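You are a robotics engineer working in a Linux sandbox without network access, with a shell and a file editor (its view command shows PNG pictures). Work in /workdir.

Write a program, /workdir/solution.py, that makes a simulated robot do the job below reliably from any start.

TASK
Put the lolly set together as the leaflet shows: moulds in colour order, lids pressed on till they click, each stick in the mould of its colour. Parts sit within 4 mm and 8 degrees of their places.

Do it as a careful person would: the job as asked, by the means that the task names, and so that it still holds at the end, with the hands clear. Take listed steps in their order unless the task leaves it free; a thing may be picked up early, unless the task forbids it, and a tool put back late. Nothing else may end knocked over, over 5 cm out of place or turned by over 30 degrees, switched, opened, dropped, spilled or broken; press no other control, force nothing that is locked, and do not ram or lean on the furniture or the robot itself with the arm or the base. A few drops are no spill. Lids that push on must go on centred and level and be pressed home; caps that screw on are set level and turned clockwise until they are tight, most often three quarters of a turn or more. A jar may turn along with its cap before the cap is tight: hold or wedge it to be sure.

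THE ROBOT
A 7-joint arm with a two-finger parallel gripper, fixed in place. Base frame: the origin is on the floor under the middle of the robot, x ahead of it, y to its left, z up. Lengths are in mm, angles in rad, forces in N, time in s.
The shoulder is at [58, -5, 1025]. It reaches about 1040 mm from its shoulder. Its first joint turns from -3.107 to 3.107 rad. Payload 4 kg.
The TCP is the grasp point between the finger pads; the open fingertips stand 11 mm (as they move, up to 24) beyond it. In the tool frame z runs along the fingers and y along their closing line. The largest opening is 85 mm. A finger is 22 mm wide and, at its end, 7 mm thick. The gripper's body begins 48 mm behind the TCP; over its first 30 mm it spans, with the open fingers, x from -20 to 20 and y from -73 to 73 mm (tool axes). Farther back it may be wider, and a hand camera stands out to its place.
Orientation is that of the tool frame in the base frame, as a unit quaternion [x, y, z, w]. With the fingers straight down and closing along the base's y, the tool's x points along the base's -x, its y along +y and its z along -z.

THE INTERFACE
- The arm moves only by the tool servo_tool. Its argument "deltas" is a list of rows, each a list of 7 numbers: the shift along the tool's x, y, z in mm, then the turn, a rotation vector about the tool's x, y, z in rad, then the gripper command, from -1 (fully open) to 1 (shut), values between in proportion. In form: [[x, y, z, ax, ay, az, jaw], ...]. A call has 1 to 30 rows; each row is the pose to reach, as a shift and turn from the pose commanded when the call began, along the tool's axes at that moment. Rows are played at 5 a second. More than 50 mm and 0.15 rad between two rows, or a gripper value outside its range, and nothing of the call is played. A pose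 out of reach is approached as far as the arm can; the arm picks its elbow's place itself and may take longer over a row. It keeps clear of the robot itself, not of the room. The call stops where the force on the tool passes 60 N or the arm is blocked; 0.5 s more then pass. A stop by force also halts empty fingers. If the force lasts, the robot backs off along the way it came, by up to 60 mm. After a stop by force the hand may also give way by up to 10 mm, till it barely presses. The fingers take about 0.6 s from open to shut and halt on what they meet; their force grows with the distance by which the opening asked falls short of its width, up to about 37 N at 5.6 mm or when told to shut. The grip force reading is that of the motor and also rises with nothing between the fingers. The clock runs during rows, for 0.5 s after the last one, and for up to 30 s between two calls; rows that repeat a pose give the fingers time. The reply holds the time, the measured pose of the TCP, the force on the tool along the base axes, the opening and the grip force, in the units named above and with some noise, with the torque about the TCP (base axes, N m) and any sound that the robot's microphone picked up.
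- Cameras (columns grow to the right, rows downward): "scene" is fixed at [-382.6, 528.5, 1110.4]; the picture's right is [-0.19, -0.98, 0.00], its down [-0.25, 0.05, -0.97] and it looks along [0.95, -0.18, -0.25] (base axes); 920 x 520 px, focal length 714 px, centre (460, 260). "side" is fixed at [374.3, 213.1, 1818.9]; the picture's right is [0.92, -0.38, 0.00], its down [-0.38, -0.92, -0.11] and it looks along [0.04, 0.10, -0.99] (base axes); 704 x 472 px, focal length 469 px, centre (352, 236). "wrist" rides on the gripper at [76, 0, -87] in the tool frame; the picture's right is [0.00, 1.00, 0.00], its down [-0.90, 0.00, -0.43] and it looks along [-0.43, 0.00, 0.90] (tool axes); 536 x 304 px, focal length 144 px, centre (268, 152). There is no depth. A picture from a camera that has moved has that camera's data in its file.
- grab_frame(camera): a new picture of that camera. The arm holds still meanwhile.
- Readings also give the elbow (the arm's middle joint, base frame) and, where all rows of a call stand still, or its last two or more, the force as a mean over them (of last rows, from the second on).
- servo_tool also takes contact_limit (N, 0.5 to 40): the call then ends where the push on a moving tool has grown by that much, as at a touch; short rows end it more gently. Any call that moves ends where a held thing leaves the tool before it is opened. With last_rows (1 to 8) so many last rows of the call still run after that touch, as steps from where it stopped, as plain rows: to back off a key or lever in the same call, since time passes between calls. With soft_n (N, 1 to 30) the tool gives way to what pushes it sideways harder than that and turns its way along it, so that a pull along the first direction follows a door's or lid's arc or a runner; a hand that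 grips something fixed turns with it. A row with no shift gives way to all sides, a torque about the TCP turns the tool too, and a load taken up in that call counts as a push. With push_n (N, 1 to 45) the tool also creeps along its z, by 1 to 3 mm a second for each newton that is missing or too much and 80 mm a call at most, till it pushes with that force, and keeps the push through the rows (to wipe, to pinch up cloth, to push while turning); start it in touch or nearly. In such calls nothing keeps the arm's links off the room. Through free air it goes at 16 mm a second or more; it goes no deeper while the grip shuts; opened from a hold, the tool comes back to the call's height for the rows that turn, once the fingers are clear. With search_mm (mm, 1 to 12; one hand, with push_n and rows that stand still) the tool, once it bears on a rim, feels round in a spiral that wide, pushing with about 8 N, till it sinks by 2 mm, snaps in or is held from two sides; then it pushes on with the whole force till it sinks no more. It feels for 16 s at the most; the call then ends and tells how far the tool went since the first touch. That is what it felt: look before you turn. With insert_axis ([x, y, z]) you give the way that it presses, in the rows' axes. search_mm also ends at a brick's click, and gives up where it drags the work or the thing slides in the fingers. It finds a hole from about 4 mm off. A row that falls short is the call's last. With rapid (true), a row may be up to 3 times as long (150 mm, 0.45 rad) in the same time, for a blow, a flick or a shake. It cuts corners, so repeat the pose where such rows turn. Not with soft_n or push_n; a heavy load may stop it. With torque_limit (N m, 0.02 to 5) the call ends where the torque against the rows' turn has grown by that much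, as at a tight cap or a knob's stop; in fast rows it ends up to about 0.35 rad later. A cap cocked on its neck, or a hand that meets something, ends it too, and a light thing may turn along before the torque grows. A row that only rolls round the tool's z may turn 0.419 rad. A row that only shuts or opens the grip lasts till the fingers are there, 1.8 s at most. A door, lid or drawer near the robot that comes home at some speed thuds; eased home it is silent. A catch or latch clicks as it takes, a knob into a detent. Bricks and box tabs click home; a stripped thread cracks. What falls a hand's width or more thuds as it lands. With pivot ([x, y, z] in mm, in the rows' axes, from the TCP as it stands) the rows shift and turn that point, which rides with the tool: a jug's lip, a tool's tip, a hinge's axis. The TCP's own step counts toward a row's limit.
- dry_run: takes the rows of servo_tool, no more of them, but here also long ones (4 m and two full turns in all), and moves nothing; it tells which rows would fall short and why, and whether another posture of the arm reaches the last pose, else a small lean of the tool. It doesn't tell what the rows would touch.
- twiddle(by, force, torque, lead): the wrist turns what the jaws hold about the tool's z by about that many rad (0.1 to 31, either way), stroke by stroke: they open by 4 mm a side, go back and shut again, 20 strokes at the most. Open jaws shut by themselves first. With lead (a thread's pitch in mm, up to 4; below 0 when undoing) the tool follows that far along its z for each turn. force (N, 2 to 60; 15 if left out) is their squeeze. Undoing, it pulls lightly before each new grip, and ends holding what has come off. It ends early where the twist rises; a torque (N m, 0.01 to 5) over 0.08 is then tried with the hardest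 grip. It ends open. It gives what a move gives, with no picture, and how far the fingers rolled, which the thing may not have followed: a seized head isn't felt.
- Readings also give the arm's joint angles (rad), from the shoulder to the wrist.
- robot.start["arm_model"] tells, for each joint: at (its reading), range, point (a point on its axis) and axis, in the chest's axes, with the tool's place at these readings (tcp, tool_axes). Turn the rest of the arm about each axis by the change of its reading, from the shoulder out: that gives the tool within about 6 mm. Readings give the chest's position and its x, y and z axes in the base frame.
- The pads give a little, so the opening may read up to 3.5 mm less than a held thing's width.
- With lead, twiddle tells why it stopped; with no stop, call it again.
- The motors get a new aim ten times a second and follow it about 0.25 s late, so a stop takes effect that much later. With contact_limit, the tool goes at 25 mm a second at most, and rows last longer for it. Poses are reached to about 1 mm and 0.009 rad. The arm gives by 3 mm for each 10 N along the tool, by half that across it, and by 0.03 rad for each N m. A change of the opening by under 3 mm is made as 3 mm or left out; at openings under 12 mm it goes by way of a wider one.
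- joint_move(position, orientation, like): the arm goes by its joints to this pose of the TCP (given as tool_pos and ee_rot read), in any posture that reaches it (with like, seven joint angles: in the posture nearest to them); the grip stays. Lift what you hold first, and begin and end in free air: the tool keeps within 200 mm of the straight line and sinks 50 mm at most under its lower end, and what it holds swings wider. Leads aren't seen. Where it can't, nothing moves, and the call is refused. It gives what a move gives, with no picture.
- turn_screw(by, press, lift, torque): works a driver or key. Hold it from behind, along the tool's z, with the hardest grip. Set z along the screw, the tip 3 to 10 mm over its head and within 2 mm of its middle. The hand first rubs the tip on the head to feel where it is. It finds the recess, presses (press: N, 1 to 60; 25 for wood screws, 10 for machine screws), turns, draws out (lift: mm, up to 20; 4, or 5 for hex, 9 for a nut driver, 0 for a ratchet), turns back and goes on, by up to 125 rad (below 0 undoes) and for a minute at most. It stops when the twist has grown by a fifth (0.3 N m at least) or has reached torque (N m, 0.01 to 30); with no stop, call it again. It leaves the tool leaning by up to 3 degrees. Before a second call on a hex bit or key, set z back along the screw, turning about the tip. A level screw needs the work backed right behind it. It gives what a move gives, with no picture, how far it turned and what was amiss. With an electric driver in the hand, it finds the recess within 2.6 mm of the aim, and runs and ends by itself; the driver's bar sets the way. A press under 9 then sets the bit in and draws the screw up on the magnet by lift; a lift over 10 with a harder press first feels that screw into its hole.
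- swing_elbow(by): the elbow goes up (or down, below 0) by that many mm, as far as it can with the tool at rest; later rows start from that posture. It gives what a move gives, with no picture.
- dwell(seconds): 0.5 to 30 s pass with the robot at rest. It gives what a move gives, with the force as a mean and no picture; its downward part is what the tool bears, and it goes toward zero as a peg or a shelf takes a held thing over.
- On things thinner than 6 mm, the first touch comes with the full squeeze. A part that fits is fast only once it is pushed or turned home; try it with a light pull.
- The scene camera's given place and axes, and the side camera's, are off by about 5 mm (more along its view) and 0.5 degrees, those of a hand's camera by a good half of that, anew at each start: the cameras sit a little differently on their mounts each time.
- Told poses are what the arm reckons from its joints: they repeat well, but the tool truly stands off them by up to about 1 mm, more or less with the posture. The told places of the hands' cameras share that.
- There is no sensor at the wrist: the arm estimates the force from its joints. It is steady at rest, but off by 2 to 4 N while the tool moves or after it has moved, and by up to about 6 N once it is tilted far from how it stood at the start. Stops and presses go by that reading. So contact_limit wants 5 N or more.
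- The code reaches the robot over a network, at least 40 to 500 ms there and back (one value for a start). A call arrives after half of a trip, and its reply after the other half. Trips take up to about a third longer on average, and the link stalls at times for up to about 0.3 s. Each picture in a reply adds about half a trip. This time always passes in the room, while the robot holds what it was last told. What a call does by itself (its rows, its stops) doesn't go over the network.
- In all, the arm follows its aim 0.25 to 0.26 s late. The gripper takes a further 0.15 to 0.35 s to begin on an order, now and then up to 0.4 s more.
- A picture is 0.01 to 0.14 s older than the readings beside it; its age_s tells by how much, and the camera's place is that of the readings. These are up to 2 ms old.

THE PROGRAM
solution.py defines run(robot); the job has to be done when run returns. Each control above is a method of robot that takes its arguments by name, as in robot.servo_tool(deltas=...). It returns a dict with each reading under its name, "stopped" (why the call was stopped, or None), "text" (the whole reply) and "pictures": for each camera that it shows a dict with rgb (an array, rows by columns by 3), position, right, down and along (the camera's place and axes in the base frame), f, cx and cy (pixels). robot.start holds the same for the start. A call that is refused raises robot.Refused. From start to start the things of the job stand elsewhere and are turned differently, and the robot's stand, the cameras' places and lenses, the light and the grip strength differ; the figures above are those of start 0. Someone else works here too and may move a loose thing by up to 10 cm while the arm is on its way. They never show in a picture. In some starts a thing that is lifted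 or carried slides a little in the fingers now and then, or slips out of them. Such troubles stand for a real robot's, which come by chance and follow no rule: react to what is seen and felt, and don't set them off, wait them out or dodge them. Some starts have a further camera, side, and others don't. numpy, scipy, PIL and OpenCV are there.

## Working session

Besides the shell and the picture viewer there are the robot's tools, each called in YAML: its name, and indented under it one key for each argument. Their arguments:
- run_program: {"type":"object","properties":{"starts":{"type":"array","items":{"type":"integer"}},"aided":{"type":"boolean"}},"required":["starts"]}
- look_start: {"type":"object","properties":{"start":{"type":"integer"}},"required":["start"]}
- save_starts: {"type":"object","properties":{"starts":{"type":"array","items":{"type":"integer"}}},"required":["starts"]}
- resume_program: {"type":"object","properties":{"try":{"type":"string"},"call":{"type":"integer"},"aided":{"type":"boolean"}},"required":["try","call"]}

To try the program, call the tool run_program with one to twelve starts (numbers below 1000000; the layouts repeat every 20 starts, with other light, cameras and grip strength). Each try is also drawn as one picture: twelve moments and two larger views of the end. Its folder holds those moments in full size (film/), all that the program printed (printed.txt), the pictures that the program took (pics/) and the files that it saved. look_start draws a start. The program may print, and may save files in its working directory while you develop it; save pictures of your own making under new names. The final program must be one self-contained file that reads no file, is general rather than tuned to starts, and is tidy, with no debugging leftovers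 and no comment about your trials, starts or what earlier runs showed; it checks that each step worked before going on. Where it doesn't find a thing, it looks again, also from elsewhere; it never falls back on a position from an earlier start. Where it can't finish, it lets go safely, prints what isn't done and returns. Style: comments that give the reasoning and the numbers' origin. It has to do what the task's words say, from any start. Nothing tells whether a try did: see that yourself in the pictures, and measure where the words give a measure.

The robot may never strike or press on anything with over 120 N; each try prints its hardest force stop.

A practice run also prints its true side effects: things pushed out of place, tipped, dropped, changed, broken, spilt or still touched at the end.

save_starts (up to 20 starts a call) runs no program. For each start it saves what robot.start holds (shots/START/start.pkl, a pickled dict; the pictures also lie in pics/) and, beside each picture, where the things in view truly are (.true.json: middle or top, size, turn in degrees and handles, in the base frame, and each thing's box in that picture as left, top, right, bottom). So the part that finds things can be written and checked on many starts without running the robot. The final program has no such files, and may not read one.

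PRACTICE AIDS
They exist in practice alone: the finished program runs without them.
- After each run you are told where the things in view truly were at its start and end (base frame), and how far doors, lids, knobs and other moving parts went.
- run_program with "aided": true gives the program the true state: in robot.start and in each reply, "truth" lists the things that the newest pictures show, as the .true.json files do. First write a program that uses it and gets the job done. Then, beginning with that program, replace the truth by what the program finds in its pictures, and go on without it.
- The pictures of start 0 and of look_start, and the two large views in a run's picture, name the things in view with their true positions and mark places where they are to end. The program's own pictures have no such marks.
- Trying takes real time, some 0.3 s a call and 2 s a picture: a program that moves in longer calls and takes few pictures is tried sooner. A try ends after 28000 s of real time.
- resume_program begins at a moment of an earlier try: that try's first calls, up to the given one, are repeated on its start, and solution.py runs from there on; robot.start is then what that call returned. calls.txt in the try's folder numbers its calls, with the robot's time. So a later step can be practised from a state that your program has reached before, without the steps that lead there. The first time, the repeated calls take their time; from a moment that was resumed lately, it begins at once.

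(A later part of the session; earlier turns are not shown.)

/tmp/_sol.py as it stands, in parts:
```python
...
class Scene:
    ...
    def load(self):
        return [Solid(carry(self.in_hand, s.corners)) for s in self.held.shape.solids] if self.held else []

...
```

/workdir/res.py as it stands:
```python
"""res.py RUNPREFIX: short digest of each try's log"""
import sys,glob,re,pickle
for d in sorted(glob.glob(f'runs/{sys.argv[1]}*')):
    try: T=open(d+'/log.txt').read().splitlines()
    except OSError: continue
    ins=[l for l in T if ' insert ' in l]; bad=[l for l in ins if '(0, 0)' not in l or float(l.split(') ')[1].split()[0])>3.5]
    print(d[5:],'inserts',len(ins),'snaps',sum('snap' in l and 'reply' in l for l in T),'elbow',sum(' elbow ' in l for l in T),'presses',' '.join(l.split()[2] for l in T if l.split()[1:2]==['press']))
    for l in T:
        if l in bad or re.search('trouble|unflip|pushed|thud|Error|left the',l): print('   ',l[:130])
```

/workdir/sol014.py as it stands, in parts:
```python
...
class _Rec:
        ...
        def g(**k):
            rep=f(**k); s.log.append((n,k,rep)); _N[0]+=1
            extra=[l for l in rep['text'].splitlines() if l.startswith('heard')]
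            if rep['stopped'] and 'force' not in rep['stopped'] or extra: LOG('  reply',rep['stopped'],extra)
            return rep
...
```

run_program:
  starts: [4,19,13,14]
  aided: true

```text
start 4: the program ran to its end; ended at 759 s after 453 calls; force stops 0; side effects: none; picture: runs/017_start4/film.png
truly, at the start (base frame, mm): lolly rack middle [562.0, 245.0, 773.0], turned 44.0 degrees; red lolly mould middle [238.0, 368.0, 793.0], turned 174.0 degrees; red lolly stick middle [742.0, 78.0, 800.0], turned -42.0 degrees; orange lolly mould middle [177.0, 426.0, 793.0], turned 44.0 degrees; orange lolly stick middle [847.0, -16.0, 800.0], turned -42.0 degrees; yellow lolly mould middle [335.0, 286.0, 793.0], turned 51.0 degrees; yellow lolly stick middle [707.0, 109.0, 800.0], turned -42.0 degrees; green lolly mould middle [443.0, 442.0, 793.0], turned -35.0 degrees; green lolly stick middle [814.0, 14.0, 800.0], turned -42.0 degrees; blue lolly mould middle [305.0, 512.0, 793.0], turned -23.0 degrees; blue lolly stick middle [777.0, 47.0, 800.0], turned -42.0 degrees; drip lid middle [645.0, 72.0, 755.0], turned 49.0 degrees; drip lid middle [719.0, 36.0, 755.0], turned -130.0 degrees; drip lid middle [708.0, -98.0, 755.0], turned -115.0 degrees; drip lid middle [685.0, -150.0, 751.0], turned -128.0 degrees; drip lid middle [866.0, 30.0, 755.0], turned 47.0 degrees
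truly, at the end (base frame, mm): lolly rack middle [562.0, 245.0, 773.0], turned 44.0 degrees; red lolly mould middle [488.0, 172.0, 796.0], turned -136.0 degrees; red lolly stick middle [488.0, 171.0, 839.0], turned -136.0 degrees; orange lolly mould middle [525.0, 209.0, 796.0], turned 44.0 degrees; orange lolly stick middle [526.0, 209.0, 839.0], turned 44.0 degrees; yellow lolly mould middle [561.0, 246.0, 796.0], turned 44.0 degrees; yellow lolly stick middle [562.0, 246.0, 839.0], turned -136.0 degrees; green lolly mould middle [600.0, 282.0, 796.0], turned 44.0 degrees; green lolly stick middle [601.0, 281.0, 839.0], turned -136.0 degrees; blue lolly mould middle [636.0, 318.0, 796.0], turned 44.0 degrees; blue lolly stick middle [636.0, 319.0, 839.0], turned -136.0 degrees; drip lid middle [561.0, 246.0, 839.0], turned -136.0 degrees; drip lid middle [600.0, 282.0, 839.0], turned -136.0 degrees; drip lid middle [488.0, 172.0, 839.0], turned -136.0 degrees; drip lid middle [525.0, 209.0, 839.0], turned -136.0 degrees; drip lid middle [636.0, 318.0, 839.0], turned 44.0 degrees
Looking again: the arm stopped: stopped in row 6: the held thing left the tool; the commanded pose is now the measured one.
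The yellow mould has slipped out of the fingers.
Looking again: the arm stopped on its way: stopped in row 21: the held thing left the tool; the commanded pose is now the measured one.
The lid has slipped out of the fingers.
The lolly set is put together.

start 19: the program ran to its end; ended at 948 s after 506 calls; force stops 0; side effects: none; picture: runs/017_start19/film.png
truly, at the start (base frame, mm): lolly rack middle [546.0, 308.0, 773.0], turned 30.0 degrees; red lolly mould middle [350.0, 610.0, 793.0], turned 4.0 degrees; red lolly stick middle [714.0, 188.0, 800.0], turned -45.0 degrees; orange lolly mould middle [436.0, 573.0, 793.0], turned 152.0 degrees; orange lolly stick middle [814.0, 88.0, 800.0], turned -45.0 degrees; yellow lolly mould middle [386.0, 349.0, 751.0], turned -5.0 degrees; yellow lolly stick middle [681.0, 221.0, 800.0], turned -45.0 degrees; green lolly mould middle [172.0, 544.0, 793.0], turned -71.0 degrees; green lolly stick middle [782.0, 120.0, 800.0], turned -45.0 degrees; blue lolly mould middle [257.0, 411.0, 793.0], turned -58.0 degrees; blue lolly stick middle [748.0, 155.0, 800.0], turned -45.0 degrees; drip lid middle [577.0, 164.0, 754.0], turned 96.0 degrees; drip lid middle [663.0, -20.0, 755.0], turned 83.0 degrees; drip lid middle [678.0, 132.0, 755.0], turned 0.0 degrees; drip lid middle [718.0, 70.0, 755.0], turned 43.0 degrees; drip lid middle [858.0, 124.0, 755.0], turned -146.0 degrees
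truly, at the end (base frame, mm): lolly rack middle [546.0, 308.0, 773.0], turned 30.0 degrees; red lolly mould middle [456.0, 255.0, 796.0], turned 30.0 degrees; red lolly stick middle [456.0, 256.0, 839.0], turned 30.0 degrees; orange lolly mould middle [501.0, 281.0, 796.0], turned -150.0 degrees; orange lolly stick middle [502.0, 281.0, 839.0], turned 31.0 degrees; yellow lolly mould middle [546.0, 307.0, 796.0], turned 30.0 degrees; yellow lolly stick middle [546.0, 307.0, 839.0], turned 30.0 degrees; green lolly mould middle [589.0, 334.0, 796.0], turned -150.0 degrees; green lolly stick middle [591.0, 334.0, 839.0], turned 30.0 degrees; blue lolly mould middle [636.0, 361.0, 796.0], turned -150.0 degrees; blue lolly stick middle [636.0, 361.0, 839.0], turned 30.0 degrees; drip lid middle [501.0, 281.0, 839.0], turned -150.0 degrees; drip lid middle [456.0, 255.0, 839.0], turned 30.0 degrees; drip lid middle [546.0, 307.0, 839.0], turned 30.0 degrees; drip lid middle [590.0, 334.0, 839.0], turned -150.0 degrees; drip lid middle [636.0, 361.0, 839.0], turned -150.0 degrees
Looking again: the arm stopped on its way: stopped in row 14: the held thing left the tool; the commanded pose is now the measured one.
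The yellow mould has slipped out of the fingers.
Looking again: the arm stopped on its way: stopped in row 1: the held thing left the tool; the commanded pose is now the measured one.
The lid has slipped out of the fingers.
The lolly set is put together.

start 13: the program ran to its end; ended at 866 s after 450 calls; force stops 0; side effects: none; picture: runs/017_start13/film.png
truly, at the start (base frame, mm): lolly rack middle [429.0, 499.0, 773.0], turned 50.0 degrees; red lolly mould middle [243.0, 497.0, 793.0], turned 124.0 degrees; red lolly stick middle [679.0, 294.0, 800.0], turned -45.0 degrees; orange lolly mould middle [134.0, 668.0, 793.0], turned 26.0 degrees; orange lolly stick middle [779.0, 194.0, 800.0], turned -45.0 degrees; yellow lolly mould middle [369.0, 610.0, 793.0], turned -38.0 degrees; yellow lolly stick middle [646.0, 327.0, 800.0], turned -45.0 degrees; green lolly mould middle [279.0, 750.0, 793.0], turned -112.0 degrees; green lolly stick middle [747.0, 226.0, 800.0], turned -45.0 degrees; blue lolly mould middle [318.0, 660.0, 793.0], turned -53.0 degrees; blue lolly stick middle [712.0, 261.0, 800.0], turned -45.0 degrees; drip lid middle [516.0, 234.0, 755.0], turned 155.0 degrees; drip lid middle [633.0, 203.0, 755.0], turned -55.0 degrees; drip lid middle [822.0, 175.0, 751.0], turned -47.0 degrees; drip lid middle [554.0, 168.0, 755.0], turned -104.0 degrees; drip lid middle [664.0, 38.0, 752.0], turned -61.0 degrees
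truly, at the end (base frame, mm): lolly rack middle [429.0, 499.0, 773.0], turned 50.0 degrees; red lolly mould middle [364.0, 418.0, 796.0], turned 51.0 degrees; red lolly stick middle [364.0, 418.0, 839.0], turned 50.0 degrees; orange lolly mould middle [397.0, 460.0, 796.0], turned 50.0 degrees; orange lolly stick middle [397.0, 460.0, 839.0], turned 50.0 degrees; yellow lolly mould middle [429.0, 498.0, 796.0], turned -130.0 degrees; yellow lolly stick middle [429.0, 499.0, 839.0], turned 50.0 degrees; green lolly mould middle [463.0, 539.0, 796.0], turned -130.0 degrees; green lolly stick middle [463.0, 539.0, 839.0], turned 49.0 degrees; blue lolly mould middle [496.0, 578.0, 796.0], turned -130.0 degrees; blue lolly stick middle [496.0, 578.0, 839.0], turned 51.0 degrees; drip lid middle [364.0, 418.0, 839.0], turned -129.0 degrees; drip lid middle [429.0, 499.0, 839.0], turned 50.0 degrees; drip lid middle [496.0, 578.0, 839.0], turned 51.0 degrees; drip lid middle [397.0, 460.0, 839.0], turned -130.0 degrees; drip lid middle [463.0, 539.0, 839.0], turned 50.0 degrees
Looking again: the arm stopped on its way: stopped in row 8: the held thing left the tool; the commanded pose is now the measured one.
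The lid has slipped out of the fingers.
Looking again: the lid did not go where it was pushed.
The lolly set is put together.

start 14: the program ran to its end; ended at 588 s after 362 calls; force stops 0; side effects: none; picture: runs/017_start14/film.png
truly, at the start (base frame, mm): lolly rack middle [509.0, 258.0, 773.0], turned -101.0 degrees; red lolly mould middle [180.0, 559.0, 785.0], turned -103.0 degrees; red lolly stick middle [714.0, 117.0, 800.0], turned -45.0 degrees; orange lolly mould middle [447.0, 495.0, 793.0], turned 109.0 degrees; orange lolly stick middle [814.0, 17.0, 800.0], turned -45.0 degrees; yellow lolly mould middle [311.0, 322.0, 793.0], turned -49.0 degrees; yellow lolly stick middle [681.0, 150.0, 800.0], turned -45.0 degrees; green lolly mould middle [311.0, 566.0, 793.0], turned 45.0 degrees; green lolly stick middle [782.0, 49.0, 800.0], turned -45.0 degrees; blue lolly mould middle [390.0, 458.0, 793.0], turned -42.0 degrees; blue lolly stick middle [748.0, 84.0, 800.0], turned -45.0 degrees; drip lid middle [532.0, 34.0, 751.0], turned -179.0 degrees; drip lid middle [603.0, -22.0, 755.0], turned 82.0 degrees; drip lid middle [721.0, -49.0, 755.0], turned -37.0 degrees; drip lid middle [776.0, -77.0, 753.0], turned -50.0 degrees; drip lid middle [798.0, 107.0, 755.0], turned -130.0 degrees
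truly, at the end (base frame, mm): lolly rack middle [509.0, 258.0, 773.0], turned -101.0 degrees; red lolly mould middle [529.0, 358.0, 796.0], turned -101.0 degrees; red lolly stick middle [530.0, 360.0, 839.0], turned -101.0 degrees; orange lolly mould middle [518.0, 308.0, 796.0], turned 78.0 degrees; orange lolly stick middle [517.0, 308.0, 839.0], turned -102.0 degrees; yellow lolly mould middle [509.0, 258.0, 796.0], turned -101.0 degrees; yellow lolly stick middle [510.0, 258.0, 839.0], turned -102.0 degrees; green lolly mould middle [499.0, 207.0, 796.0], turned 78.0 degrees; green lolly stick middle [500.0, 208.0, 839.0], turned -102.0 degrees; blue lolly mould middle [489.0, 156.0, 796.0], turned -102.0 degrees; blue lolly stick middle [490.0, 157.0, 839.0], turned -102.0 degrees; drip lid middle [509.0, 258.0, 839.0], turned -102.0 degrees; drip lid middle [518.0, 308.0, 839.0], turned 79.0 degrees; drip lid middle [530.0, 360.0, 839.0], turned 79.0 degrees; drip lid middle [499.0, 207.0, 839.0], turned -102.0 degrees; drip lid middle [489.0, 156.0, 839.0], turned -102.0 degrees
The lolly set is put together.
```

```bash
cd /workdir && python res.py 017; python - <<'E'
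import pickle,glob,numpy as np
for run in sorted(glob.glob('runs/01[457]*')):
    L=pickle.load(open(run+'/log.pkl','rb')); g=None; nh=0; tg=0
    for i,(n,k,r) in enumerate(L):
        if n!='servo_tool': continue
        cmd=np.interp(-k['deltas'][-1][6],[-1,-.8,-.6,-.3,0,.5,1],[0,8.3,17.3,30.1,41.9,64,85.1])
        if 'left the tool' in (r['stopped'] or ''): print(run[5:],i,'hold no',nh,'w',g['gripper_width'],'F',g['gripper_force'],'dt %.1f'%(r['t']-g['t']),'from',np.round(g['tool_pos']),'at',np.round(r['tool_pos']))
        if r['gripper_width']-cmd>4:
            if g is None: g=r; nh+=1
        else: g=None
E
```

```text
017_start13 inserts 18 snaps 5 elbow 9 presses 14 24 14 14 24 14 24 14
    153 insert lid (0, 0) 6.7 [-1.9 -0.5  0.9] 0.0
    197   reply stopped in row 8: the held thing left the tool; the commanded pose is now the measured one []
    197 trouble the arm stopped on its way: stopped in row 8: the held thing left the tool; the commanded pose is now the measured one
    290 pushed lid [-25.5 -37.1   0. ] [0.6 0.  0.6] [-0.8 -1.   1.4]
    292 trouble the lid did not go where it was pushed
017_start14 inserts 19 snaps 5 elbow 1 presses 14 14 24 14 24 14 24 14
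    184 insert lid (0, 0) 8.0 [0.8 0.3 1.6] 25.0
017_start19 inserts 19 snaps 5 elbow 20 presses 14 24 14 14 14 24 14
    91   reply stopped in row 14: the held thing left the tool; the commanded pose is now the measured one []
    91 trouble the arm stopped on its way: stopped in row 14: the held thing left the tool; the commanded pose is now the measured one
    352   reply stopped in row 1: the held thing left the tool; the commanded pose is now the measured one []
    352 trouble the arm stopped on its way: stopped in row 1: the held thing left the tool; the commanded pose is now the measured one
017_start4 inserts 17 snaps 5 elbow 12 presses 14 14 24 25 14 14 14 24
    81   reply stopped in row 6: the held thing left the tool; the commanded pose is now the measured one []
    81 trouble the arm stopped: stopped in row 6: the held thing left the tool; the commanded pose is now the measured one
    227   reply stopped in row 21: the held thing left the tool; the commanded pose is now the measured one []
    227 trouble the arm stopped on its way: stopped in row 21: the held thing left the tool; the commanded pose is now the measured on
014_start10 80 hold no 3 w 50.0 F 34.9 dt 3.3 from [439. 436. 773.] at [442. 442. 860.]
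014_start4 73 hold no 3 w 47.5 F 39.3 dt 1.8 from [335. 287. 838.] at [334. 287. 882.]
014_start4 274 hold no 10 w 53.2 F 33.1 dt 4.4 from [ 684. -151.  766.] at [507.  73. 884.]
015_start10 201 hold no 9 w 52.8 F 28.2 dt 4.8 from [571.  11. 772.] at [547. 151. 801.]
017_start13 197 hold no 9 w 53.1 F 30.1 dt 4.7 from [664.  36. 767.] at [606. 176. 798.]
017_start19 91 hold no 3 w 44.5 F 33.8 dt 7.2 from [357. 353. 764.] at [525. 451. 784.]
017_start19 352 hold no 15 w 53.0 F 29.6 dt 2.9 from [849. 121. 770.] at [849. 121. 820.]
017_start4 81 hold no 3 w 47.2 F 35.4 dt 9.8 from [335. 287. 830.] at [561. 246. 867.]
017_start4 227 hold no 9 w 52.9 F 33.1 dt 6.9 from [716.  34. 774.] at [719. 258. 837.]
```

View /workdir/runs/017_start13/film.png

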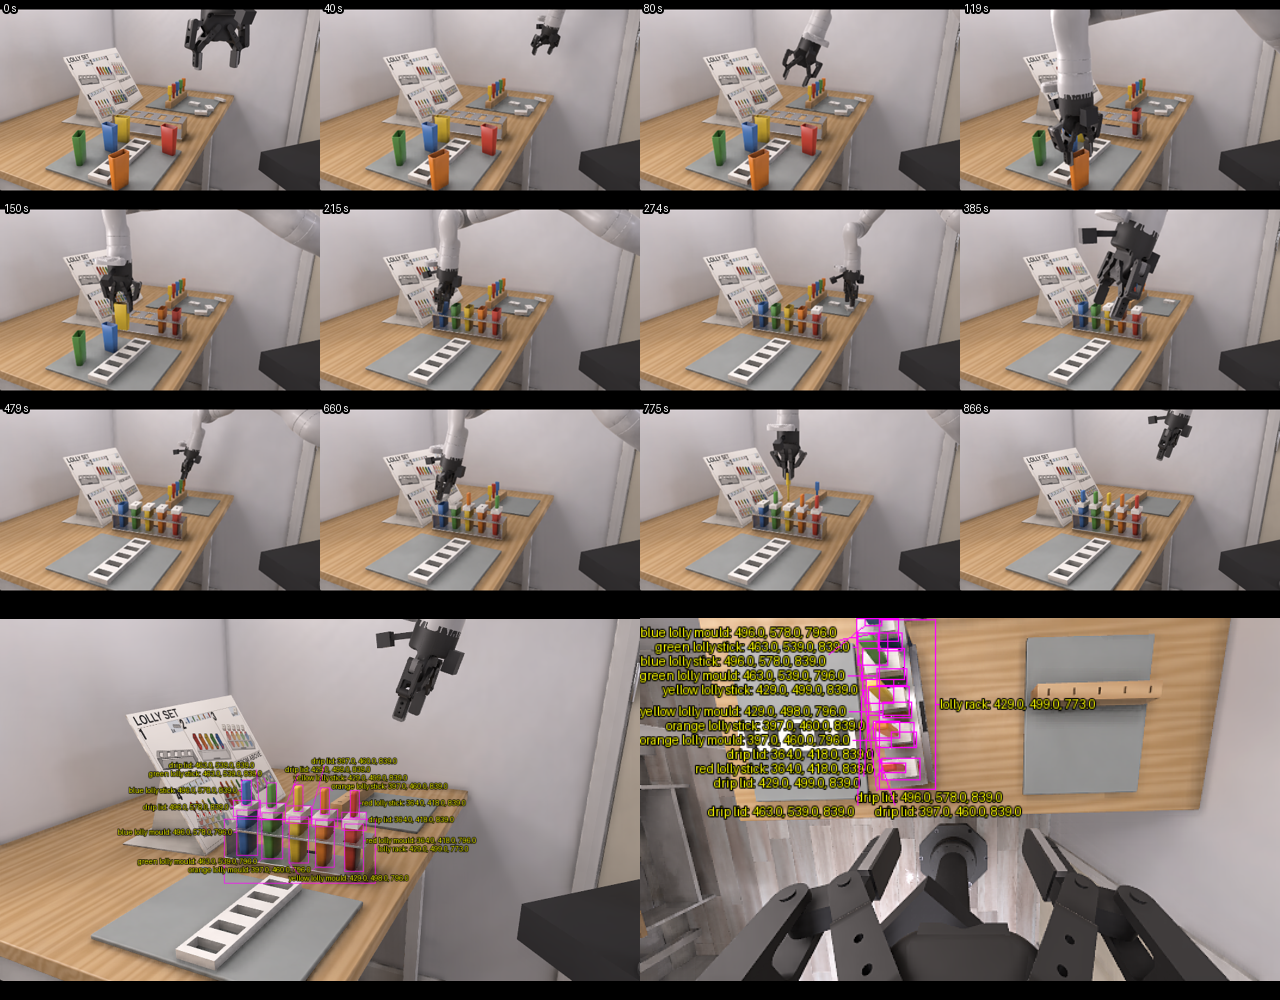

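run_program:
  starts: [20,21,26,27,28,30,36,37]
  aided: true

```text
start 20: the program ran to its end; ended at 667 s after 365 calls; force stops 0; side effects: none; picture: runs/018_start20/film.png
truly, at the start (base frame, mm): lolly rack middle [482.0, 473.0, 773.0], turned -117.0 degrees; red lolly mould middle [380.0, 620.0, 793.0], turned -51.0 degrees; red lolly stick middle [714.0, 259.0, 800.0], turned -45.0 degrees; orange lolly mould middle [300.0, 680.0, 793.0], turned -98.0 degrees; orange lolly stick middle [814.0, 159.0, 800.0], turned -45.0 degrees; yellow lolly mould middle [355.0, 533.0, 793.0], turned -45.0 degrees; yellow lolly stick middle [681.0, 292.0, 800.0], turned -45.0 degrees; green lolly mould middle [214.0, 559.0, 793.0], turned -80.0 degrees; green lolly stick middle [782.0, 191.0, 800.0], turned -45.0 degrees; blue lolly mould middle [272.0, 523.0, 793.0], turned -90.0 degrees; blue lolly stick middle [748.0, 225.0, 800.0], turned -45.0 degrees; drip lid middle [721.0, 346.0, 755.0], turned -4.0 degrees; drip lid middle [613.0, 112.0, 755.0], turned -113.0 degrees; drip lid middle [665.0, 199.0, 755.0], turned 168.0 degrees; drip lid middle [704.0, 114.0, 755.0], turned -45.0 degrees; drip lid middle [763.0, 71.0, 755.0], turned -128.0 degrees
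truly, at the end (base frame, mm): lolly rack middle [482.0, 473.0, 773.0], turned -117.0 degrees; red lolly mould middle [529.0, 566.0, 796.0], turned -117.0 degrees; red lolly stick middle [528.0, 566.0, 839.0], turned 62.0 degrees; orange lolly mould middle [506.0, 520.0, 796.0], turned -116.0 degrees; orange lolly stick middle [506.0, 520.0, 839.0], turned -116.0 degrees; yellow lolly mould middle [481.0, 473.0, 796.0], turned -117.0 degrees; yellow lolly stick middle [481.0, 474.0, 839.0], turned -116.0 degrees; green lolly mould middle [459.0, 427.0, 796.0], turned -116.0 degrees; green lolly stick middle [459.0, 427.0, 839.0], turned -116.0 degrees; blue lolly mould middle [435.0, 379.0, 796.0], turned -117.0 degrees; blue lolly stick middle [435.0, 381.0, 839.0], turned -117.0 degrees; drip lid middle [435.0, 381.0, 839.0], turned 63.0 degrees; drip lid middle [506.0, 520.0, 839.0], turned -116.0 degrees; drip lid middle [529.0, 566.0, 839.0], turned -117.0 degrees; drip lid middle [482.0, 474.0, 839.0], turned 64.0 degrees; drip lid middle [459.0, 427.0, 839.0], turned 64.0 degrees
The lolly set is put together.

start 21: the program ran to its end; ended at 594 s after 319 calls; force stops 0; side effects: none; picture: runs/018_start21/film.png
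truly, at the start (base frame, mm): lolly rack middle [498.0, 232.0, 773.0], turned -149.0 degrees; red lolly mould middle [210.0, 449.0, 793.0], turned 22.0 degrees; red lolly stick middle [714.0, 117.0, 800.0], turned -45.0 degrees; orange lolly mould middle [421.0, 511.0, 793.0], turned 128.0 degrees; orange lolly stick middle [814.0, 18.0, 800.0], turned -45.0 degrees; yellow lolly mould middle [300.0, 330.0, 793.0], turned -103.0 degrees; yellow lolly stick middle [681.0, 150.0, 800.0], turned -45.0 degrees; green lolly mould middle [301.0, 580.0, 793.0], turned -8.0 degrees; green lolly stick middle [782.0, 50.0, 800.0], turned -45.0 degrees; blue lolly mould middle [337.0, 510.0, 793.0], turned 133.0 degrees; blue lolly stick middle [748.0, 84.0, 800.0], turned -45.0 degrees; drip lid middle [735.0, 173.0, 755.0], turned -14.0 degrees; drip lid middle [771.0, -3.0, 755.0], turned -125.0 degrees; drip lid middle [668.0, 78.0, 755.0], turned 99.0 degrees; drip lid middle [681.0, -132.0, 753.0], turned 91.0 degrees; drip lid middle [631.0, -79.0, 754.0], turned -151.0 degrees
truly, at the end (base frame, mm): lolly rack middle [498.0, 232.0, 773.0], turned -149.0 degrees; red lolly mould middle [589.0, 285.0, 796.0], turned 31.0 degrees; red lolly stick middle [589.0, 284.0, 839.0], turned -151.0 degrees; orange lolly mould middle [543.0, 258.0, 796.0], turned 30.0 degrees; orange lolly stick middle [542.0, 258.0, 839.0], turned -150.0 degrees; yellow lolly mould middle [499.0, 231.0, 796.0], turned -150.0 degrees; yellow lolly stick middle [498.0, 231.0, 839.0], turned -149.0 degrees; green lolly mould middle [454.0, 204.0, 796.0], turned 31.0 degrees; green lolly stick middle [453.0, 204.0, 839.0], turned -150.0 degrees; blue lolly mould middle [409.0, 179.0, 796.0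], turned 31.0 degrees; blue lolly stick middle [409.0, 179.0, 839.0], turned -149.0 degrees; drip lid middle [409.0, 179.0, 839.0], turned -149.0 degrees; drip lid middle [543.0, 258.0, 839.0], turned -149.0 degrees; drip lid middle [454.0, 204.0, 839.0], turned 30.0 degrees; drip lid middle [589.0, 285.0, 839.0], turned -149.0 degrees; drip lid middle [499.0, 231.0, 839.0], turned -150.0 degrees
The lolly set is put together.

start 26: the program ran to its end; ended at 2555 s after 1419 calls; force stops 0; side effects: lolly mould green on the floor; picture: runs/018_start26/film.png
truly, at the start (base frame, mm): lolly rack middle [517.0, 348.0, 773.0], turned 78.0 degrees; red lolly mould middle [253.0, 421.0, 793.0], turned 41.0 degrees; red lolly stick middle [714.0, 188.0, 800.0], turned -45.0 degrees; orange lolly mould middle [374.0, 555.0, 793.0], turned -95.0 degrees; orange lolly stick middle [814.0, 88.0, 800.0], turned -45.0 degrees; yellow lolly mould middle [457.0, 455.0, 756.0], turned -19.0 degrees; yellow lolly stick middle [681.0, 221.0, 800.0], turned -45.0 degrees; green lolly mould middle [130.0, 580.0, 785.0], turned 104.0 degrees; green lolly stick middle [782.0, 120.0, 800.0], turned -45.0 degrees; blue lolly mould middle [188.0, 486.0, 793.0], turned 147.0 degrees; blue lolly stick middle [748.0, 155.0, 800.0], turned -45.0 degrees; drip lid middle [693.0, 285.0, 753.0], turned 130.0 degrees; drip lid middle [637.0, 109.0, 755.0], turned -45.0 degrees; drip lid middle [663.0, 44.0, 755.0], turned -70.0 degrees; drip lid middle [581.0, 63.0, 755.0], turned 9.0 degrees; drip lid middle [701.0, -45.0, 755.0], turned 71.0 degrees
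truly, at the end (base frame, mm): lolly rack middle [517.0, 348.0, 773.0], turned 78.0 degrees; red lolly mould middle [497.0, 247.0, 796.0], turned 78.0 degrees; red lolly stick middle [714.0, 188.0, 800.0], turned -45.0 degrees; orange lolly mould middle [507.0, 297.0, 796.0], turned -102.0 degrees; orange lolly stick middle [814.0, 88.0, 800.0], turned -45.0 degrees; yellow lolly mould middle [682.0, -78.0, 760.0], turned 73.0 degrees; yellow lolly stick middle [681.0, 221.0, 800.0], turned -45.0 degrees; green lolly mould middle [13.0, 1454.0, 11.0], turned 127.0 degrees; green lolly stick middle [782.0, 120.0, 800.0], turned -45.0 degrees; blue lolly mould middle [157.0, 539.0, 793.0], turned 167.0 degrees; blue lolly stick middle [748.0, 155.0, 800.0], turned -45.0 degrees; drip lid middle [693.0, 285.0, 753.0], turned 130.0 degrees; drip lid middle [637.0, 109.0, 755.0], turned -45.0 degrees; drip lid middle [663.0, 44.0, 755.0], turned -70.0 degrees; drip lid middle [581.0, 63.0, 755.0], turned 9.0 degrees; drip lid middle [702.0, -45.0, 755.0], turned 69.0 degrees
king again: there is no place for the yellow mould.
Looking again: there is no place for the yellow mould.
Looking again: there is no place for the yellow mould.
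Looking again: there is no place for the yellow mould.
Looking again: there is no place for the yellow mould.
Looking again: there is no place for the yellow mould.
Looking again: there is no place for the yellow mould.
Looking again: there is no place for the yellow mould.
Looking again: there is no place for the yellow mould.
Looking again: there is no place for the yellow mould.
Looking again: there is no place for the yellow mould.
Looking again: there is no place for the yellow mould.
Looking again: there is no place for the yellow mould.
Looking again: there is no place for the yellow mould.
Looking again: there is no place for the yellow mould.
Looking again: there is no place for the yellow mould.
Looking again: there is no place for the yellow mould.
Looking again: there is no place for the yellow mould.
Looking again: there is no place for the yellow mould.
Looking again: there is no place for the yellow mould.
Looking again: there is no place for the yellow mould.
Looking again: there is no place for the yellow mould.
Looking again: there is no place for the yellow mould.
Looking again: there is no place for the yellow mould.
Looking again: there is no place for the yellow mould.
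Looking again: there is no place for the yellow mould.
Looking again: there is no place for the yellow mould.
Looking again: there is no place for the yellow mould.
Looking again: there is no place for the yellow mould.
Looking again: there is no place for the yellow mould.
Looking again: there is no place for the yellow mould.
Looking again: there is no place for the yellow mould.
Looking again: there is no place for the yellow mould.
Looking again: there is no place for the yellow mould.
Looking again: there is no place for the yellow mould.
Looking again: there is no place for the yellow mould.
Looking again: there is no place for the yellow mould.
Looking again: there is no place for the yellow mould.
Looking again: there is no place for the yellow mould.
Looking again: there is no place for the yellow mould.
Looking again: there is no place for the yellow mould.
Looking again: there is no place for the yellow mould.
Looking again: there is no place for the yellow mould.
Not done: yellow mould, green mould, blue mould, red stick, orange stick, yellow stick, green stick, blue stick, lid, lid, lid, lid, lid.

start 27: the program ran to its end; ended at 762 s after 427 calls; force stops 0; side effects: none; picture: runs/018_start27/film.png
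truly, at the start (base frame, mm): lolly rack middle [419.0, 389.0, 773.0], turned 6.0 degrees; red lolly mould middle [243.0, 665.0, 793.0], turned -117.0 degrees; red lolly stick middle [616.0, 228.0, 800.0], turned -42.0 degrees; orange lolly mould middle [128.0, 500.0, 793.0], turned 61.0 degrees; orange lolly stick middle [721.0, 133.0, 800.0], turned -42.0 degrees; yellow lolly mould middle [412.0, 531.0, 751.0], turned -38.0 degrees; yellow lolly stick middle [581.0, 259.0, 800.0], turned -42.0 degrees; green lolly mould middle [316.0, 595.0, 793.0], turned 37.0 degrees; green lolly stick middle [687.0, 164.0, 800.0], turned -42.0 degrees; blue lolly mould middle [221.0, 601.0, 793.0], turned -164.0 degrees; blue lolly stick middle [651.0, 196.0, 800.0], turned -42.0 degrees; drip lid middle [525.0, 213.0, 755.0], turned 54.0 degrees; drip lid middle [648.0, 82.0, 755.0], turned -99.0 degrees; drip lid middle [510.0, 83.0, 755.0], turned 4.0 degrees; drip lid middle [565.0, 12.0, 755.0], turned -86.0 degrees; drip lid middle [638.0, -1.0, 755.0], turned 126.0 degrees
truly, at the end (base frame, mm): lolly rack middle [419.0, 389.0, 773.0], turned 6.0 degrees; red lolly mould middle [315.0, 377.0, 796.0], turned -174.0 degrees; red lolly stick middle [315.0, 378.0, 839.0], turned 6.0 degrees; orange lolly mould middle [367.0, 383.0, 796.0], turned 6.0 degrees; orange lolly stick middle [665.0, 256.0, 754.0], turned -56.0 degrees; yellow lolly mould middle [419.0, 389.0, 796.0], turned 7.0 degrees; yellow lolly stick middle [419.0, 389.0, 839.0], turned 7.0 degrees; green lolly mould middle [470.0, 394.0, 796.0], turned 6.0 degrees; green lolly stick middle [470.0, 395.0, 839.0], turned 7.0 degrees; blue lolly mould middle [521.0, 400.0, 796.0], turned -174.0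 degrees; blue lolly stick middle [522.0, 400.0, 839.0], turned 7.0 degrees; drip lid middle [522.0, 400.0, 839.0], turned -173.0 degrees; drip lid middle [470.0, 394.0, 839.0], turned 6.0 degrees; drip lid middle [315.0, 377.0, 839.0], turned 6.0 degrees; drip lid middle [419.0, 389.0, 839.0], turned 6.0 degrees; drip lid middle [367.0, 383.0, 839.0], turned -174.0 degrees
Looking again: the arm stopped on its way: stopped in row 14: the held thing left the tool; the commanded pose is now the measured one.
The orange stick has slipped out of the fingers.
Looking again: the orange stick can't be taken.
Looking again: the orange stick can't be taken.
Looking again: the orange stick can't be taken.
Not done: orange stick.

start 28: the program ran to its end; ended at 3131 s after 1889 calls; force stops 0; side effects: lolly stick yellow on the floor; picture: runs/018_start28/film.png
truly, at the start (base frame, mm): lolly rack middle [524.0, 285.0, 773.0], turned -67.0 degrees; red lolly mould middle [344.0, 530.0, 793.0], turned 24.0 degrees; red lolly stick middle [714.0, 117.0, 800.0], turned -45.0 degrees; orange lolly mould middle [163.0, 496.0, 793.0], turned -164.0 degrees; orange lolly stick middle [814.0, 17.0, 800.0], turned -45.0 degrees; yellow lolly mould middle [388.0, 426.0, 793.0], turned 30.0 degrees; yellow lolly stick middle [681.0, 150.0, 800.0], turned -45.0 degrees; green lolly mould middle [229.0, 392.0, 793.0], turned -59.0 degrees; green lolly stick middle [782.0, 49.0, 800.0], turned -45.0 degrees; blue lolly mould middle [437.0, 482.0, 793.0], turned -20.0 degrees; blue lolly stick middle [748.0, 84.0, 800.0], turned -45.0 degrees; drip lid middle [566.0, 63.0, 755.0], turned -152.0 degrees; drip lid middle [651.0, -79.0, 755.0], turned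 8.0 degrees; drip lid middle [669.0, 54.0, 755.0], turned -50.0 degrees; drip lid middle [838.0, 61.0, 755.0], turned 50.0 degrees; drip lid middle [741.0, 3.0, 755.0], turned -111.0 degrees
truly, at the end (base frame, mm): lolly rack middle [524.0, 285.0, 773.0], turned -67.0 degrees; red lolly mould middle [484.0, 379.0, 797.0], turned 113.0 degrees; red lolly stick middle [395.0, 423.0, 758.0], turned 57.0 degrees; orange lolly mould middle [504.0, 336.0, 797.0], turned -67.0 degrees; orange lolly stick middle [512.0, 317.0, 838.0], turned -67.0 degrees; yellow lolly mould middle [524.0, 284.0, 796.0], turned 113.0 degrees; yellow lolly stick middle [215.0, 183.0, 6.0], turned 117.0 degrees; green lolly mould middle [545.0, 237.0, 796.0], turned -67.0 degrees; green lolly stick middle [545.0, 236.0, 839.0], turned -68.0 degrees; blue lolly mould middle [564.0, 189.0, 796.0], turned -67.0 degrees; blue lolly stick middle [565.0, 189.0, 839.0], turned -68.0 degrees; drip lid middle [511.0, 317.0, 838.0], turned -67.0 degrees; drip lid middle [480.0, 390.0, 838.0], turned 113.0 degrees; drip lid middle [545.0, 237.0, 839.0], turned 113.0 degrees; drip lid middle [564.0, 189.0, 839.0], turned 113.0 degrees; drip lid middle [524.0, 284.0, 839.0], turned 113.0 degrees
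Looking again: the arm stopped on its way: stopped in row 5: the held thing left the tool; the commanded pose is now the measured one.
The green mould has slipped out of the fingers.
Looking again: the red stick does not go in.
Looking again: the red stick does not go in.
Looking again: the red stick does not go in.
Looking again: the red stick does not go in.
Looking again: the red stick does not go in.
Looking again: the arm stopped on its way: stopped in row 6: the held thing left the tool; the commanded pose is now the measured one.
The red stick has slipped out of the fingers.
Looking again: the red stick does not go in.
Looking again: the red stick does not go in.
Looking again: the arm stopped on its way: stopped in row 10: the held thing left the tool; the commanded pose is now the measured one.
The red stick has slipped out of the fingers.
Looking again: the lid is not where it was.
Looking again: the lid is not where it was.
Looking again: the lid is not where it was.
Looking again: the lid is not where it was.
Looking again: the arm stopped on its way: stopped in row 5: the held thing left the tool; the commanded pose is now the measured one.
The red stick has slipped out of the fingers.
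Looking again: the yellow stick does not go in.
Looking again: the yellow stick does not go in.
Looking again: the yellow stick does not go in.
Looking again: the yellow stick does not go in.
Looking again: the yellow stick does not go in.
Looking again: the yellow stick does not go in.
Looking again: the yellow stick does not go in.
Looking again: the yellow stick does not sit as it should.
Looking again: the yellow stick does not go in.
Looking again: the arm stopped on its way: stopped in row 9: the held thing left the tool; the commanded pose is now the measured one.
The yellow stick has slipped out of the fingers.
Looking again: the red stick can't be taken.
Looking again: the red stick can't be taken.
Looking again: the red stick can't be taken.
Not done: red stick, orange stick, yellow stick.

start 30: the program ran to its end; ended at 3759 s after 2288 calls; force stops 0; side effects: none; picture: runs/018_start30/film.png
truly, at the start (base frame, mm): lolly rack middle [470.0, 305.0, 773.0], turned -150.0 degrees; red lolly mould middle [216.0, 614.0, 793.0], turned -43.0 degrees; red lolly stick middle [644.0, 188.0, 800.0], turned -45.0 degrees; orange lolly mould middle [173.0, 431.0, 793.0], turned -43.0 degrees; orange lolly stick middle [743.0, 88.0, 800.0], turned -45.0 degrees; yellow lolly mould middle [413.0, 461.0, 751.0], turned 130.0 degrees; yellow lolly stick middle [610.0, 221.0, 800.0], turned -45.0 degrees; green lolly mould middle [301.0, 576.0, 793.0], turned -44.0 degrees; green lolly stick middle [711.0, 120.0, 800.0], turned -45.0 degrees; blue lolly mould middle [118.0, 545.0, 793.0], turned 164.0 degrees; blue lolly stick middle [677.0, 155.0, 800.0], turned -45.0 degrees; drip lid middle [518.0, 129.0, 755.0], turned -7.0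 degrees; drip lid middle [614.0, 129.0, 755.0], turned -144.0 degrees; drip lid middle [570.0, 11.0, 755.0], turned -22.0 degrees; drip lid middle [616.0, -45.0, 755.0], turned -103.0 degrees; drip lid middle [773.0, 114.0, 755.0], turned -135.0 degrees
truly, at the end (base frame, mm): lolly rack middle [470.0, 305.0, 773.0], turned -150.0 degrees; red lolly mould middle [559.0, 357.0, 796.0], turned -150.0 degrees; red lolly stick middle [557.0, 273.0, 750.0], turned 108.0 degrees; orange lolly mould middle [514.0, 330.0, 796.0], turned -150.0 degrees; orange lolly stick middle [559.0, 357.0, 839.0], turned 29.0 degrees; yellow lolly mould middle [469.0, 304.0, 796.0], turned 30.0 degrees; yellow lolly stick middle [514.0, 330.0, 839.0], turned 30.0 degrees; green lolly mould middle [425.0, 279.0, 796.0], turned -150.0 degrees; green lolly stick middle [469.0, 304.0, 839.0], turned 30.0 degrees; blue lolly mould middle [381.0, 253.0, 796.0], turned 30.0 degrees; blue lolly stick middle [678.0, 154.0, 800.0], turned -45.0 degrees; drip lid middle [559.0, 357.0, 839.0], turned 30.0 degrees; drip lid middle [615.0, 45.0, 755.0], turned -120.0 degrees; drip lid middle [514.0, 330.0, 839.0], turned 30.0 degrees; drip lid middle [469.0, 304.0, 839.0], turned -150.0 degrees; drip lid middle [425.0, 279.0, 839.0], turned -150.0 degrees
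Looking again: the arm stopped on its way: stopped in row 6: the held thing left the tool; the commanded pose is now the measured one.
The lid has slipped out of the fingers.
Looking again: the lid is not where it was.
Looking again: the lid can't be found.
Looking again: the lid can't be taken.
Looking again: the lid is not where it was.
Looking again: the lid is not where it was.
Looking again: the arm stopped on its way: stopped in row 14: the held thing left the tool; the commanded pose is now the measured one.
The red stick has slipped out of the fingers.
Looking again: the lid did not go where it was pushed.
Looking again: the lid does not go in.
Looking again: the lid does not go in.
Looking again: there is no place for the lid.
Looking again: the lid does not go in.
Looking again: the lid does not go in.
Looking again: the lid does not go in.
Looking again: there is no place for the lid.
Looking again: the arm stopped on its way: stopped in row 5: the held thing left the tool; the commanded pose is now the measured one.
The lid has slipped out of the fingers.
Looking again: the lid does not go in.
Looking again: there is no place for the lid.
Looking again: there is no place for the lid.
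Looking again: there is no place for the lid.
Looking again: there is no place for the lid.
Looking again: there is no place for the lid.
Looking again: the arm stopped on its way: stopped in row 8: the held thing left the tool; the commanded pose is now the measured one.
The lid has slipped out of the fingers.
Looking again: the lid does not go in.
Looking again: the lid does not go in.
Looking again: the lid does not go in.
Looking again: the lid does not go in.
Looking again: the lid does not go in.
Looking again: the lid does not go in.
Looking again: the lid does not go in.
Not done: red stick, orange stick, yellow stick, green stick, blue stick, lid.

start 36: the program ran to its end; ended at 660 s after 406 calls; force stops 0; side effects: none; picture: runs/018_start36/film.png
truly, at the start (base frame, mm): lolly rack middle [507.0, 284.0, 773.0], turned -174.0 degrees; red lolly mould middle [350.0, 540.0, 793.0], turned 161.0 degrees; red lolly stick middle [714.0, 117.0, 800.0], turned -45.0 degrees; orange lolly mould middle [395.0, 483.0, 793.0], turned -141.0 degrees; orange lolly stick middle [814.0, 17.0, 800.0], turned -45.0 degrees; yellow lolly mould middle [509.0, 424.0, 751.0], turned 153.0 degrees; yellow lolly stick middle [681.0, 150.0, 800.0], turned -45.0 degrees; green lolly mould middle [235.0, 372.0, 793.0], turned 67.0 degrees; green lolly stick middle [782.0, 49.0, 800.0], turned -45.0 degrees; blue lolly mould middle [152.0, 472.0, 793.0], turned -8.0 degrees; blue lolly stick middle [748.0, 84.0, 800.0], turned -45.0 degrees; drip lid middle [569.0, 97.0, 752.0], turned -41.0 degrees; drip lid middle [649.0, 11.0, 755.0], turned -82.0 degrees; drip lid middle [575.0, -22.0, 755.0], turned 80.0 degrees; drip lid middle [775.0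, -41.0, 755.0], turned 165.0 degrees; drip lid middle [670.0, -121.0, 754.0], turned -112.0 degrees
truly, at the end (base frame, mm): lolly rack middle [507.0, 284.0, 773.0], turned -174.0 degrees; red lolly mould middle [610.0, 296.0, 796.0], turned -174.0 degrees; red lolly stick middle [610.0, 296.0, 839.0], turned 7.0 degrees; orange lolly mould middle [558.0, 289.0, 796.0], turned -174.0 degrees; orange lolly stick middle [558.0, 289.0, 839.0], turned 6.0 degrees; yellow lolly mould middle [506.0, 283.0, 796.0], turned 6.0 degrees; yellow lolly stick middle [506.0, 284.0, 839.0], turned 7.0 degrees; green lolly mould middle [456.0, 278.0, 796.0], turned 7.0 degrees; green lolly stick middle [457.0, 279.0, 839.0], turned 7.0 degrees; blue lolly mould middle [404.0, 274.0, 796.0], turned 6.0 degrees; blue lolly stick middle [404.0, 274.0, 839.0], turned 7.0 degrees; drip lid middle [610.0, 296.0, 839.0], turned 7.0 degrees; drip lid middle [558.0, 289.0, 839.0], turned 6.0 degrees; drip lid middle [456.0, 278.0, 839.0], turned 7.0 degrees; drip lid middle [404.0, 274.0, 839.0], turned -173.0 degrees; drip lid middle [506.0, 283.0, 839.0], turned -173.0 degrees
Looking again: the arm stopped on its way: stopped in row 5: the held thing left the tool; the commanded pose is now the measured one.
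The lid has slipped out of the fingers.
The lolly set is put together.

start 37: the program ran to its end; ended at 642 s after 360 calls; force stops 0; side effects: none; picture: runs/018_start37/film.png
truly, at the start (base frame, mm): lolly rack middle [448.0, 274.0, 773.0], turned -148.0 degrees; red lolly mould middle [312.0, 448.0, 793.0], turned 31.0 degrees; red lolly stick middle [643.0, 126.0, 800.0], turned -46.0 degrees; orange lolly mould middle [358.0, 485.0, 793.0], turned 60.0 degrees; orange lolly stick middle [741.0, 25.0, 800.0], turned -46.0 degrees; yellow lolly mould middle [277.0, 239.0, 751.0], turned 115.0 degrees; yellow lolly stick middle [611.0, 160.0, 800.0], turned -46.0 degrees; green lolly mould middle [192.0, 391.0, 793.0], turned -90.0 degrees; green lolly stick middle [710.0, 58.0, 800.0], turned -46.0 degrees; blue lolly mould middle [92.0, 464.0, 793.0], turned 4.0 degrees; blue lolly stick middle [676.0, 93.0, 800.0], turned -46.0 degrees; drip lid middle [456.0, 32.0, 754.0], turned -90.0 degrees; drip lid middle [634.0, -71.0, 755.0], turned 35.0 degrees; drip lid middle [540.0, -57.0, 754.0], turned 10.0 degrees; drip lid middle [661.0, 36.0, 755.0], turned 34.0 degrees; drip lid middle [589.0, -112.0, 753.0], turned 21.0 degrees
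truly, at the end (base frame, mm): lolly rack middle [448.0, 274.0, 773.0], turned -148.0 degrees; red lolly mould middle [536.0, 328.0, 796.0], turned 32.0 degrees; red lolly stick middle [536.0, 328.0, 839.0], turned 32.0 degrees; orange lolly mould middle [491.0, 301.0, 796.0], turned 32.0 degrees; orange lolly stick middle [491.0, 301.0, 839.0], turned 32.0 degrees; yellow lolly mould middle [447.0, 273.0, 796.0], turned -148.0 degrees; yellow lolly stick middle [447.0, 274.0, 839.0], turned 32.0 degrees; green lolly mould middle [403.0, 246.0, 796.0], turned -149.0 degrees; green lolly stick middle [403.0, 246.0, 839.0], turned 32.0 degrees; blue lolly mould middle [360.0, 218.0, 796.0], turned 32.0 degrees; blue lolly stick middle [361.0, 218.0, 839.0], turned 33.0 degrees; drip lid middle [360.0, 218.0, 839.0], turned 32.0 degrees; drip lid middle [536.0, 328.0, 839.0], turned 32.0 degrees; drip lid middle [403.0, 246.0, 839.0], turned 31.0 degrees; drip lid middle [491.0, 301.0, 839.0], turned 32.0 degrees; drip lid middle [447.0, 273.0, 839.0], turned 32.0 degrees
The lolly set is put together.
```

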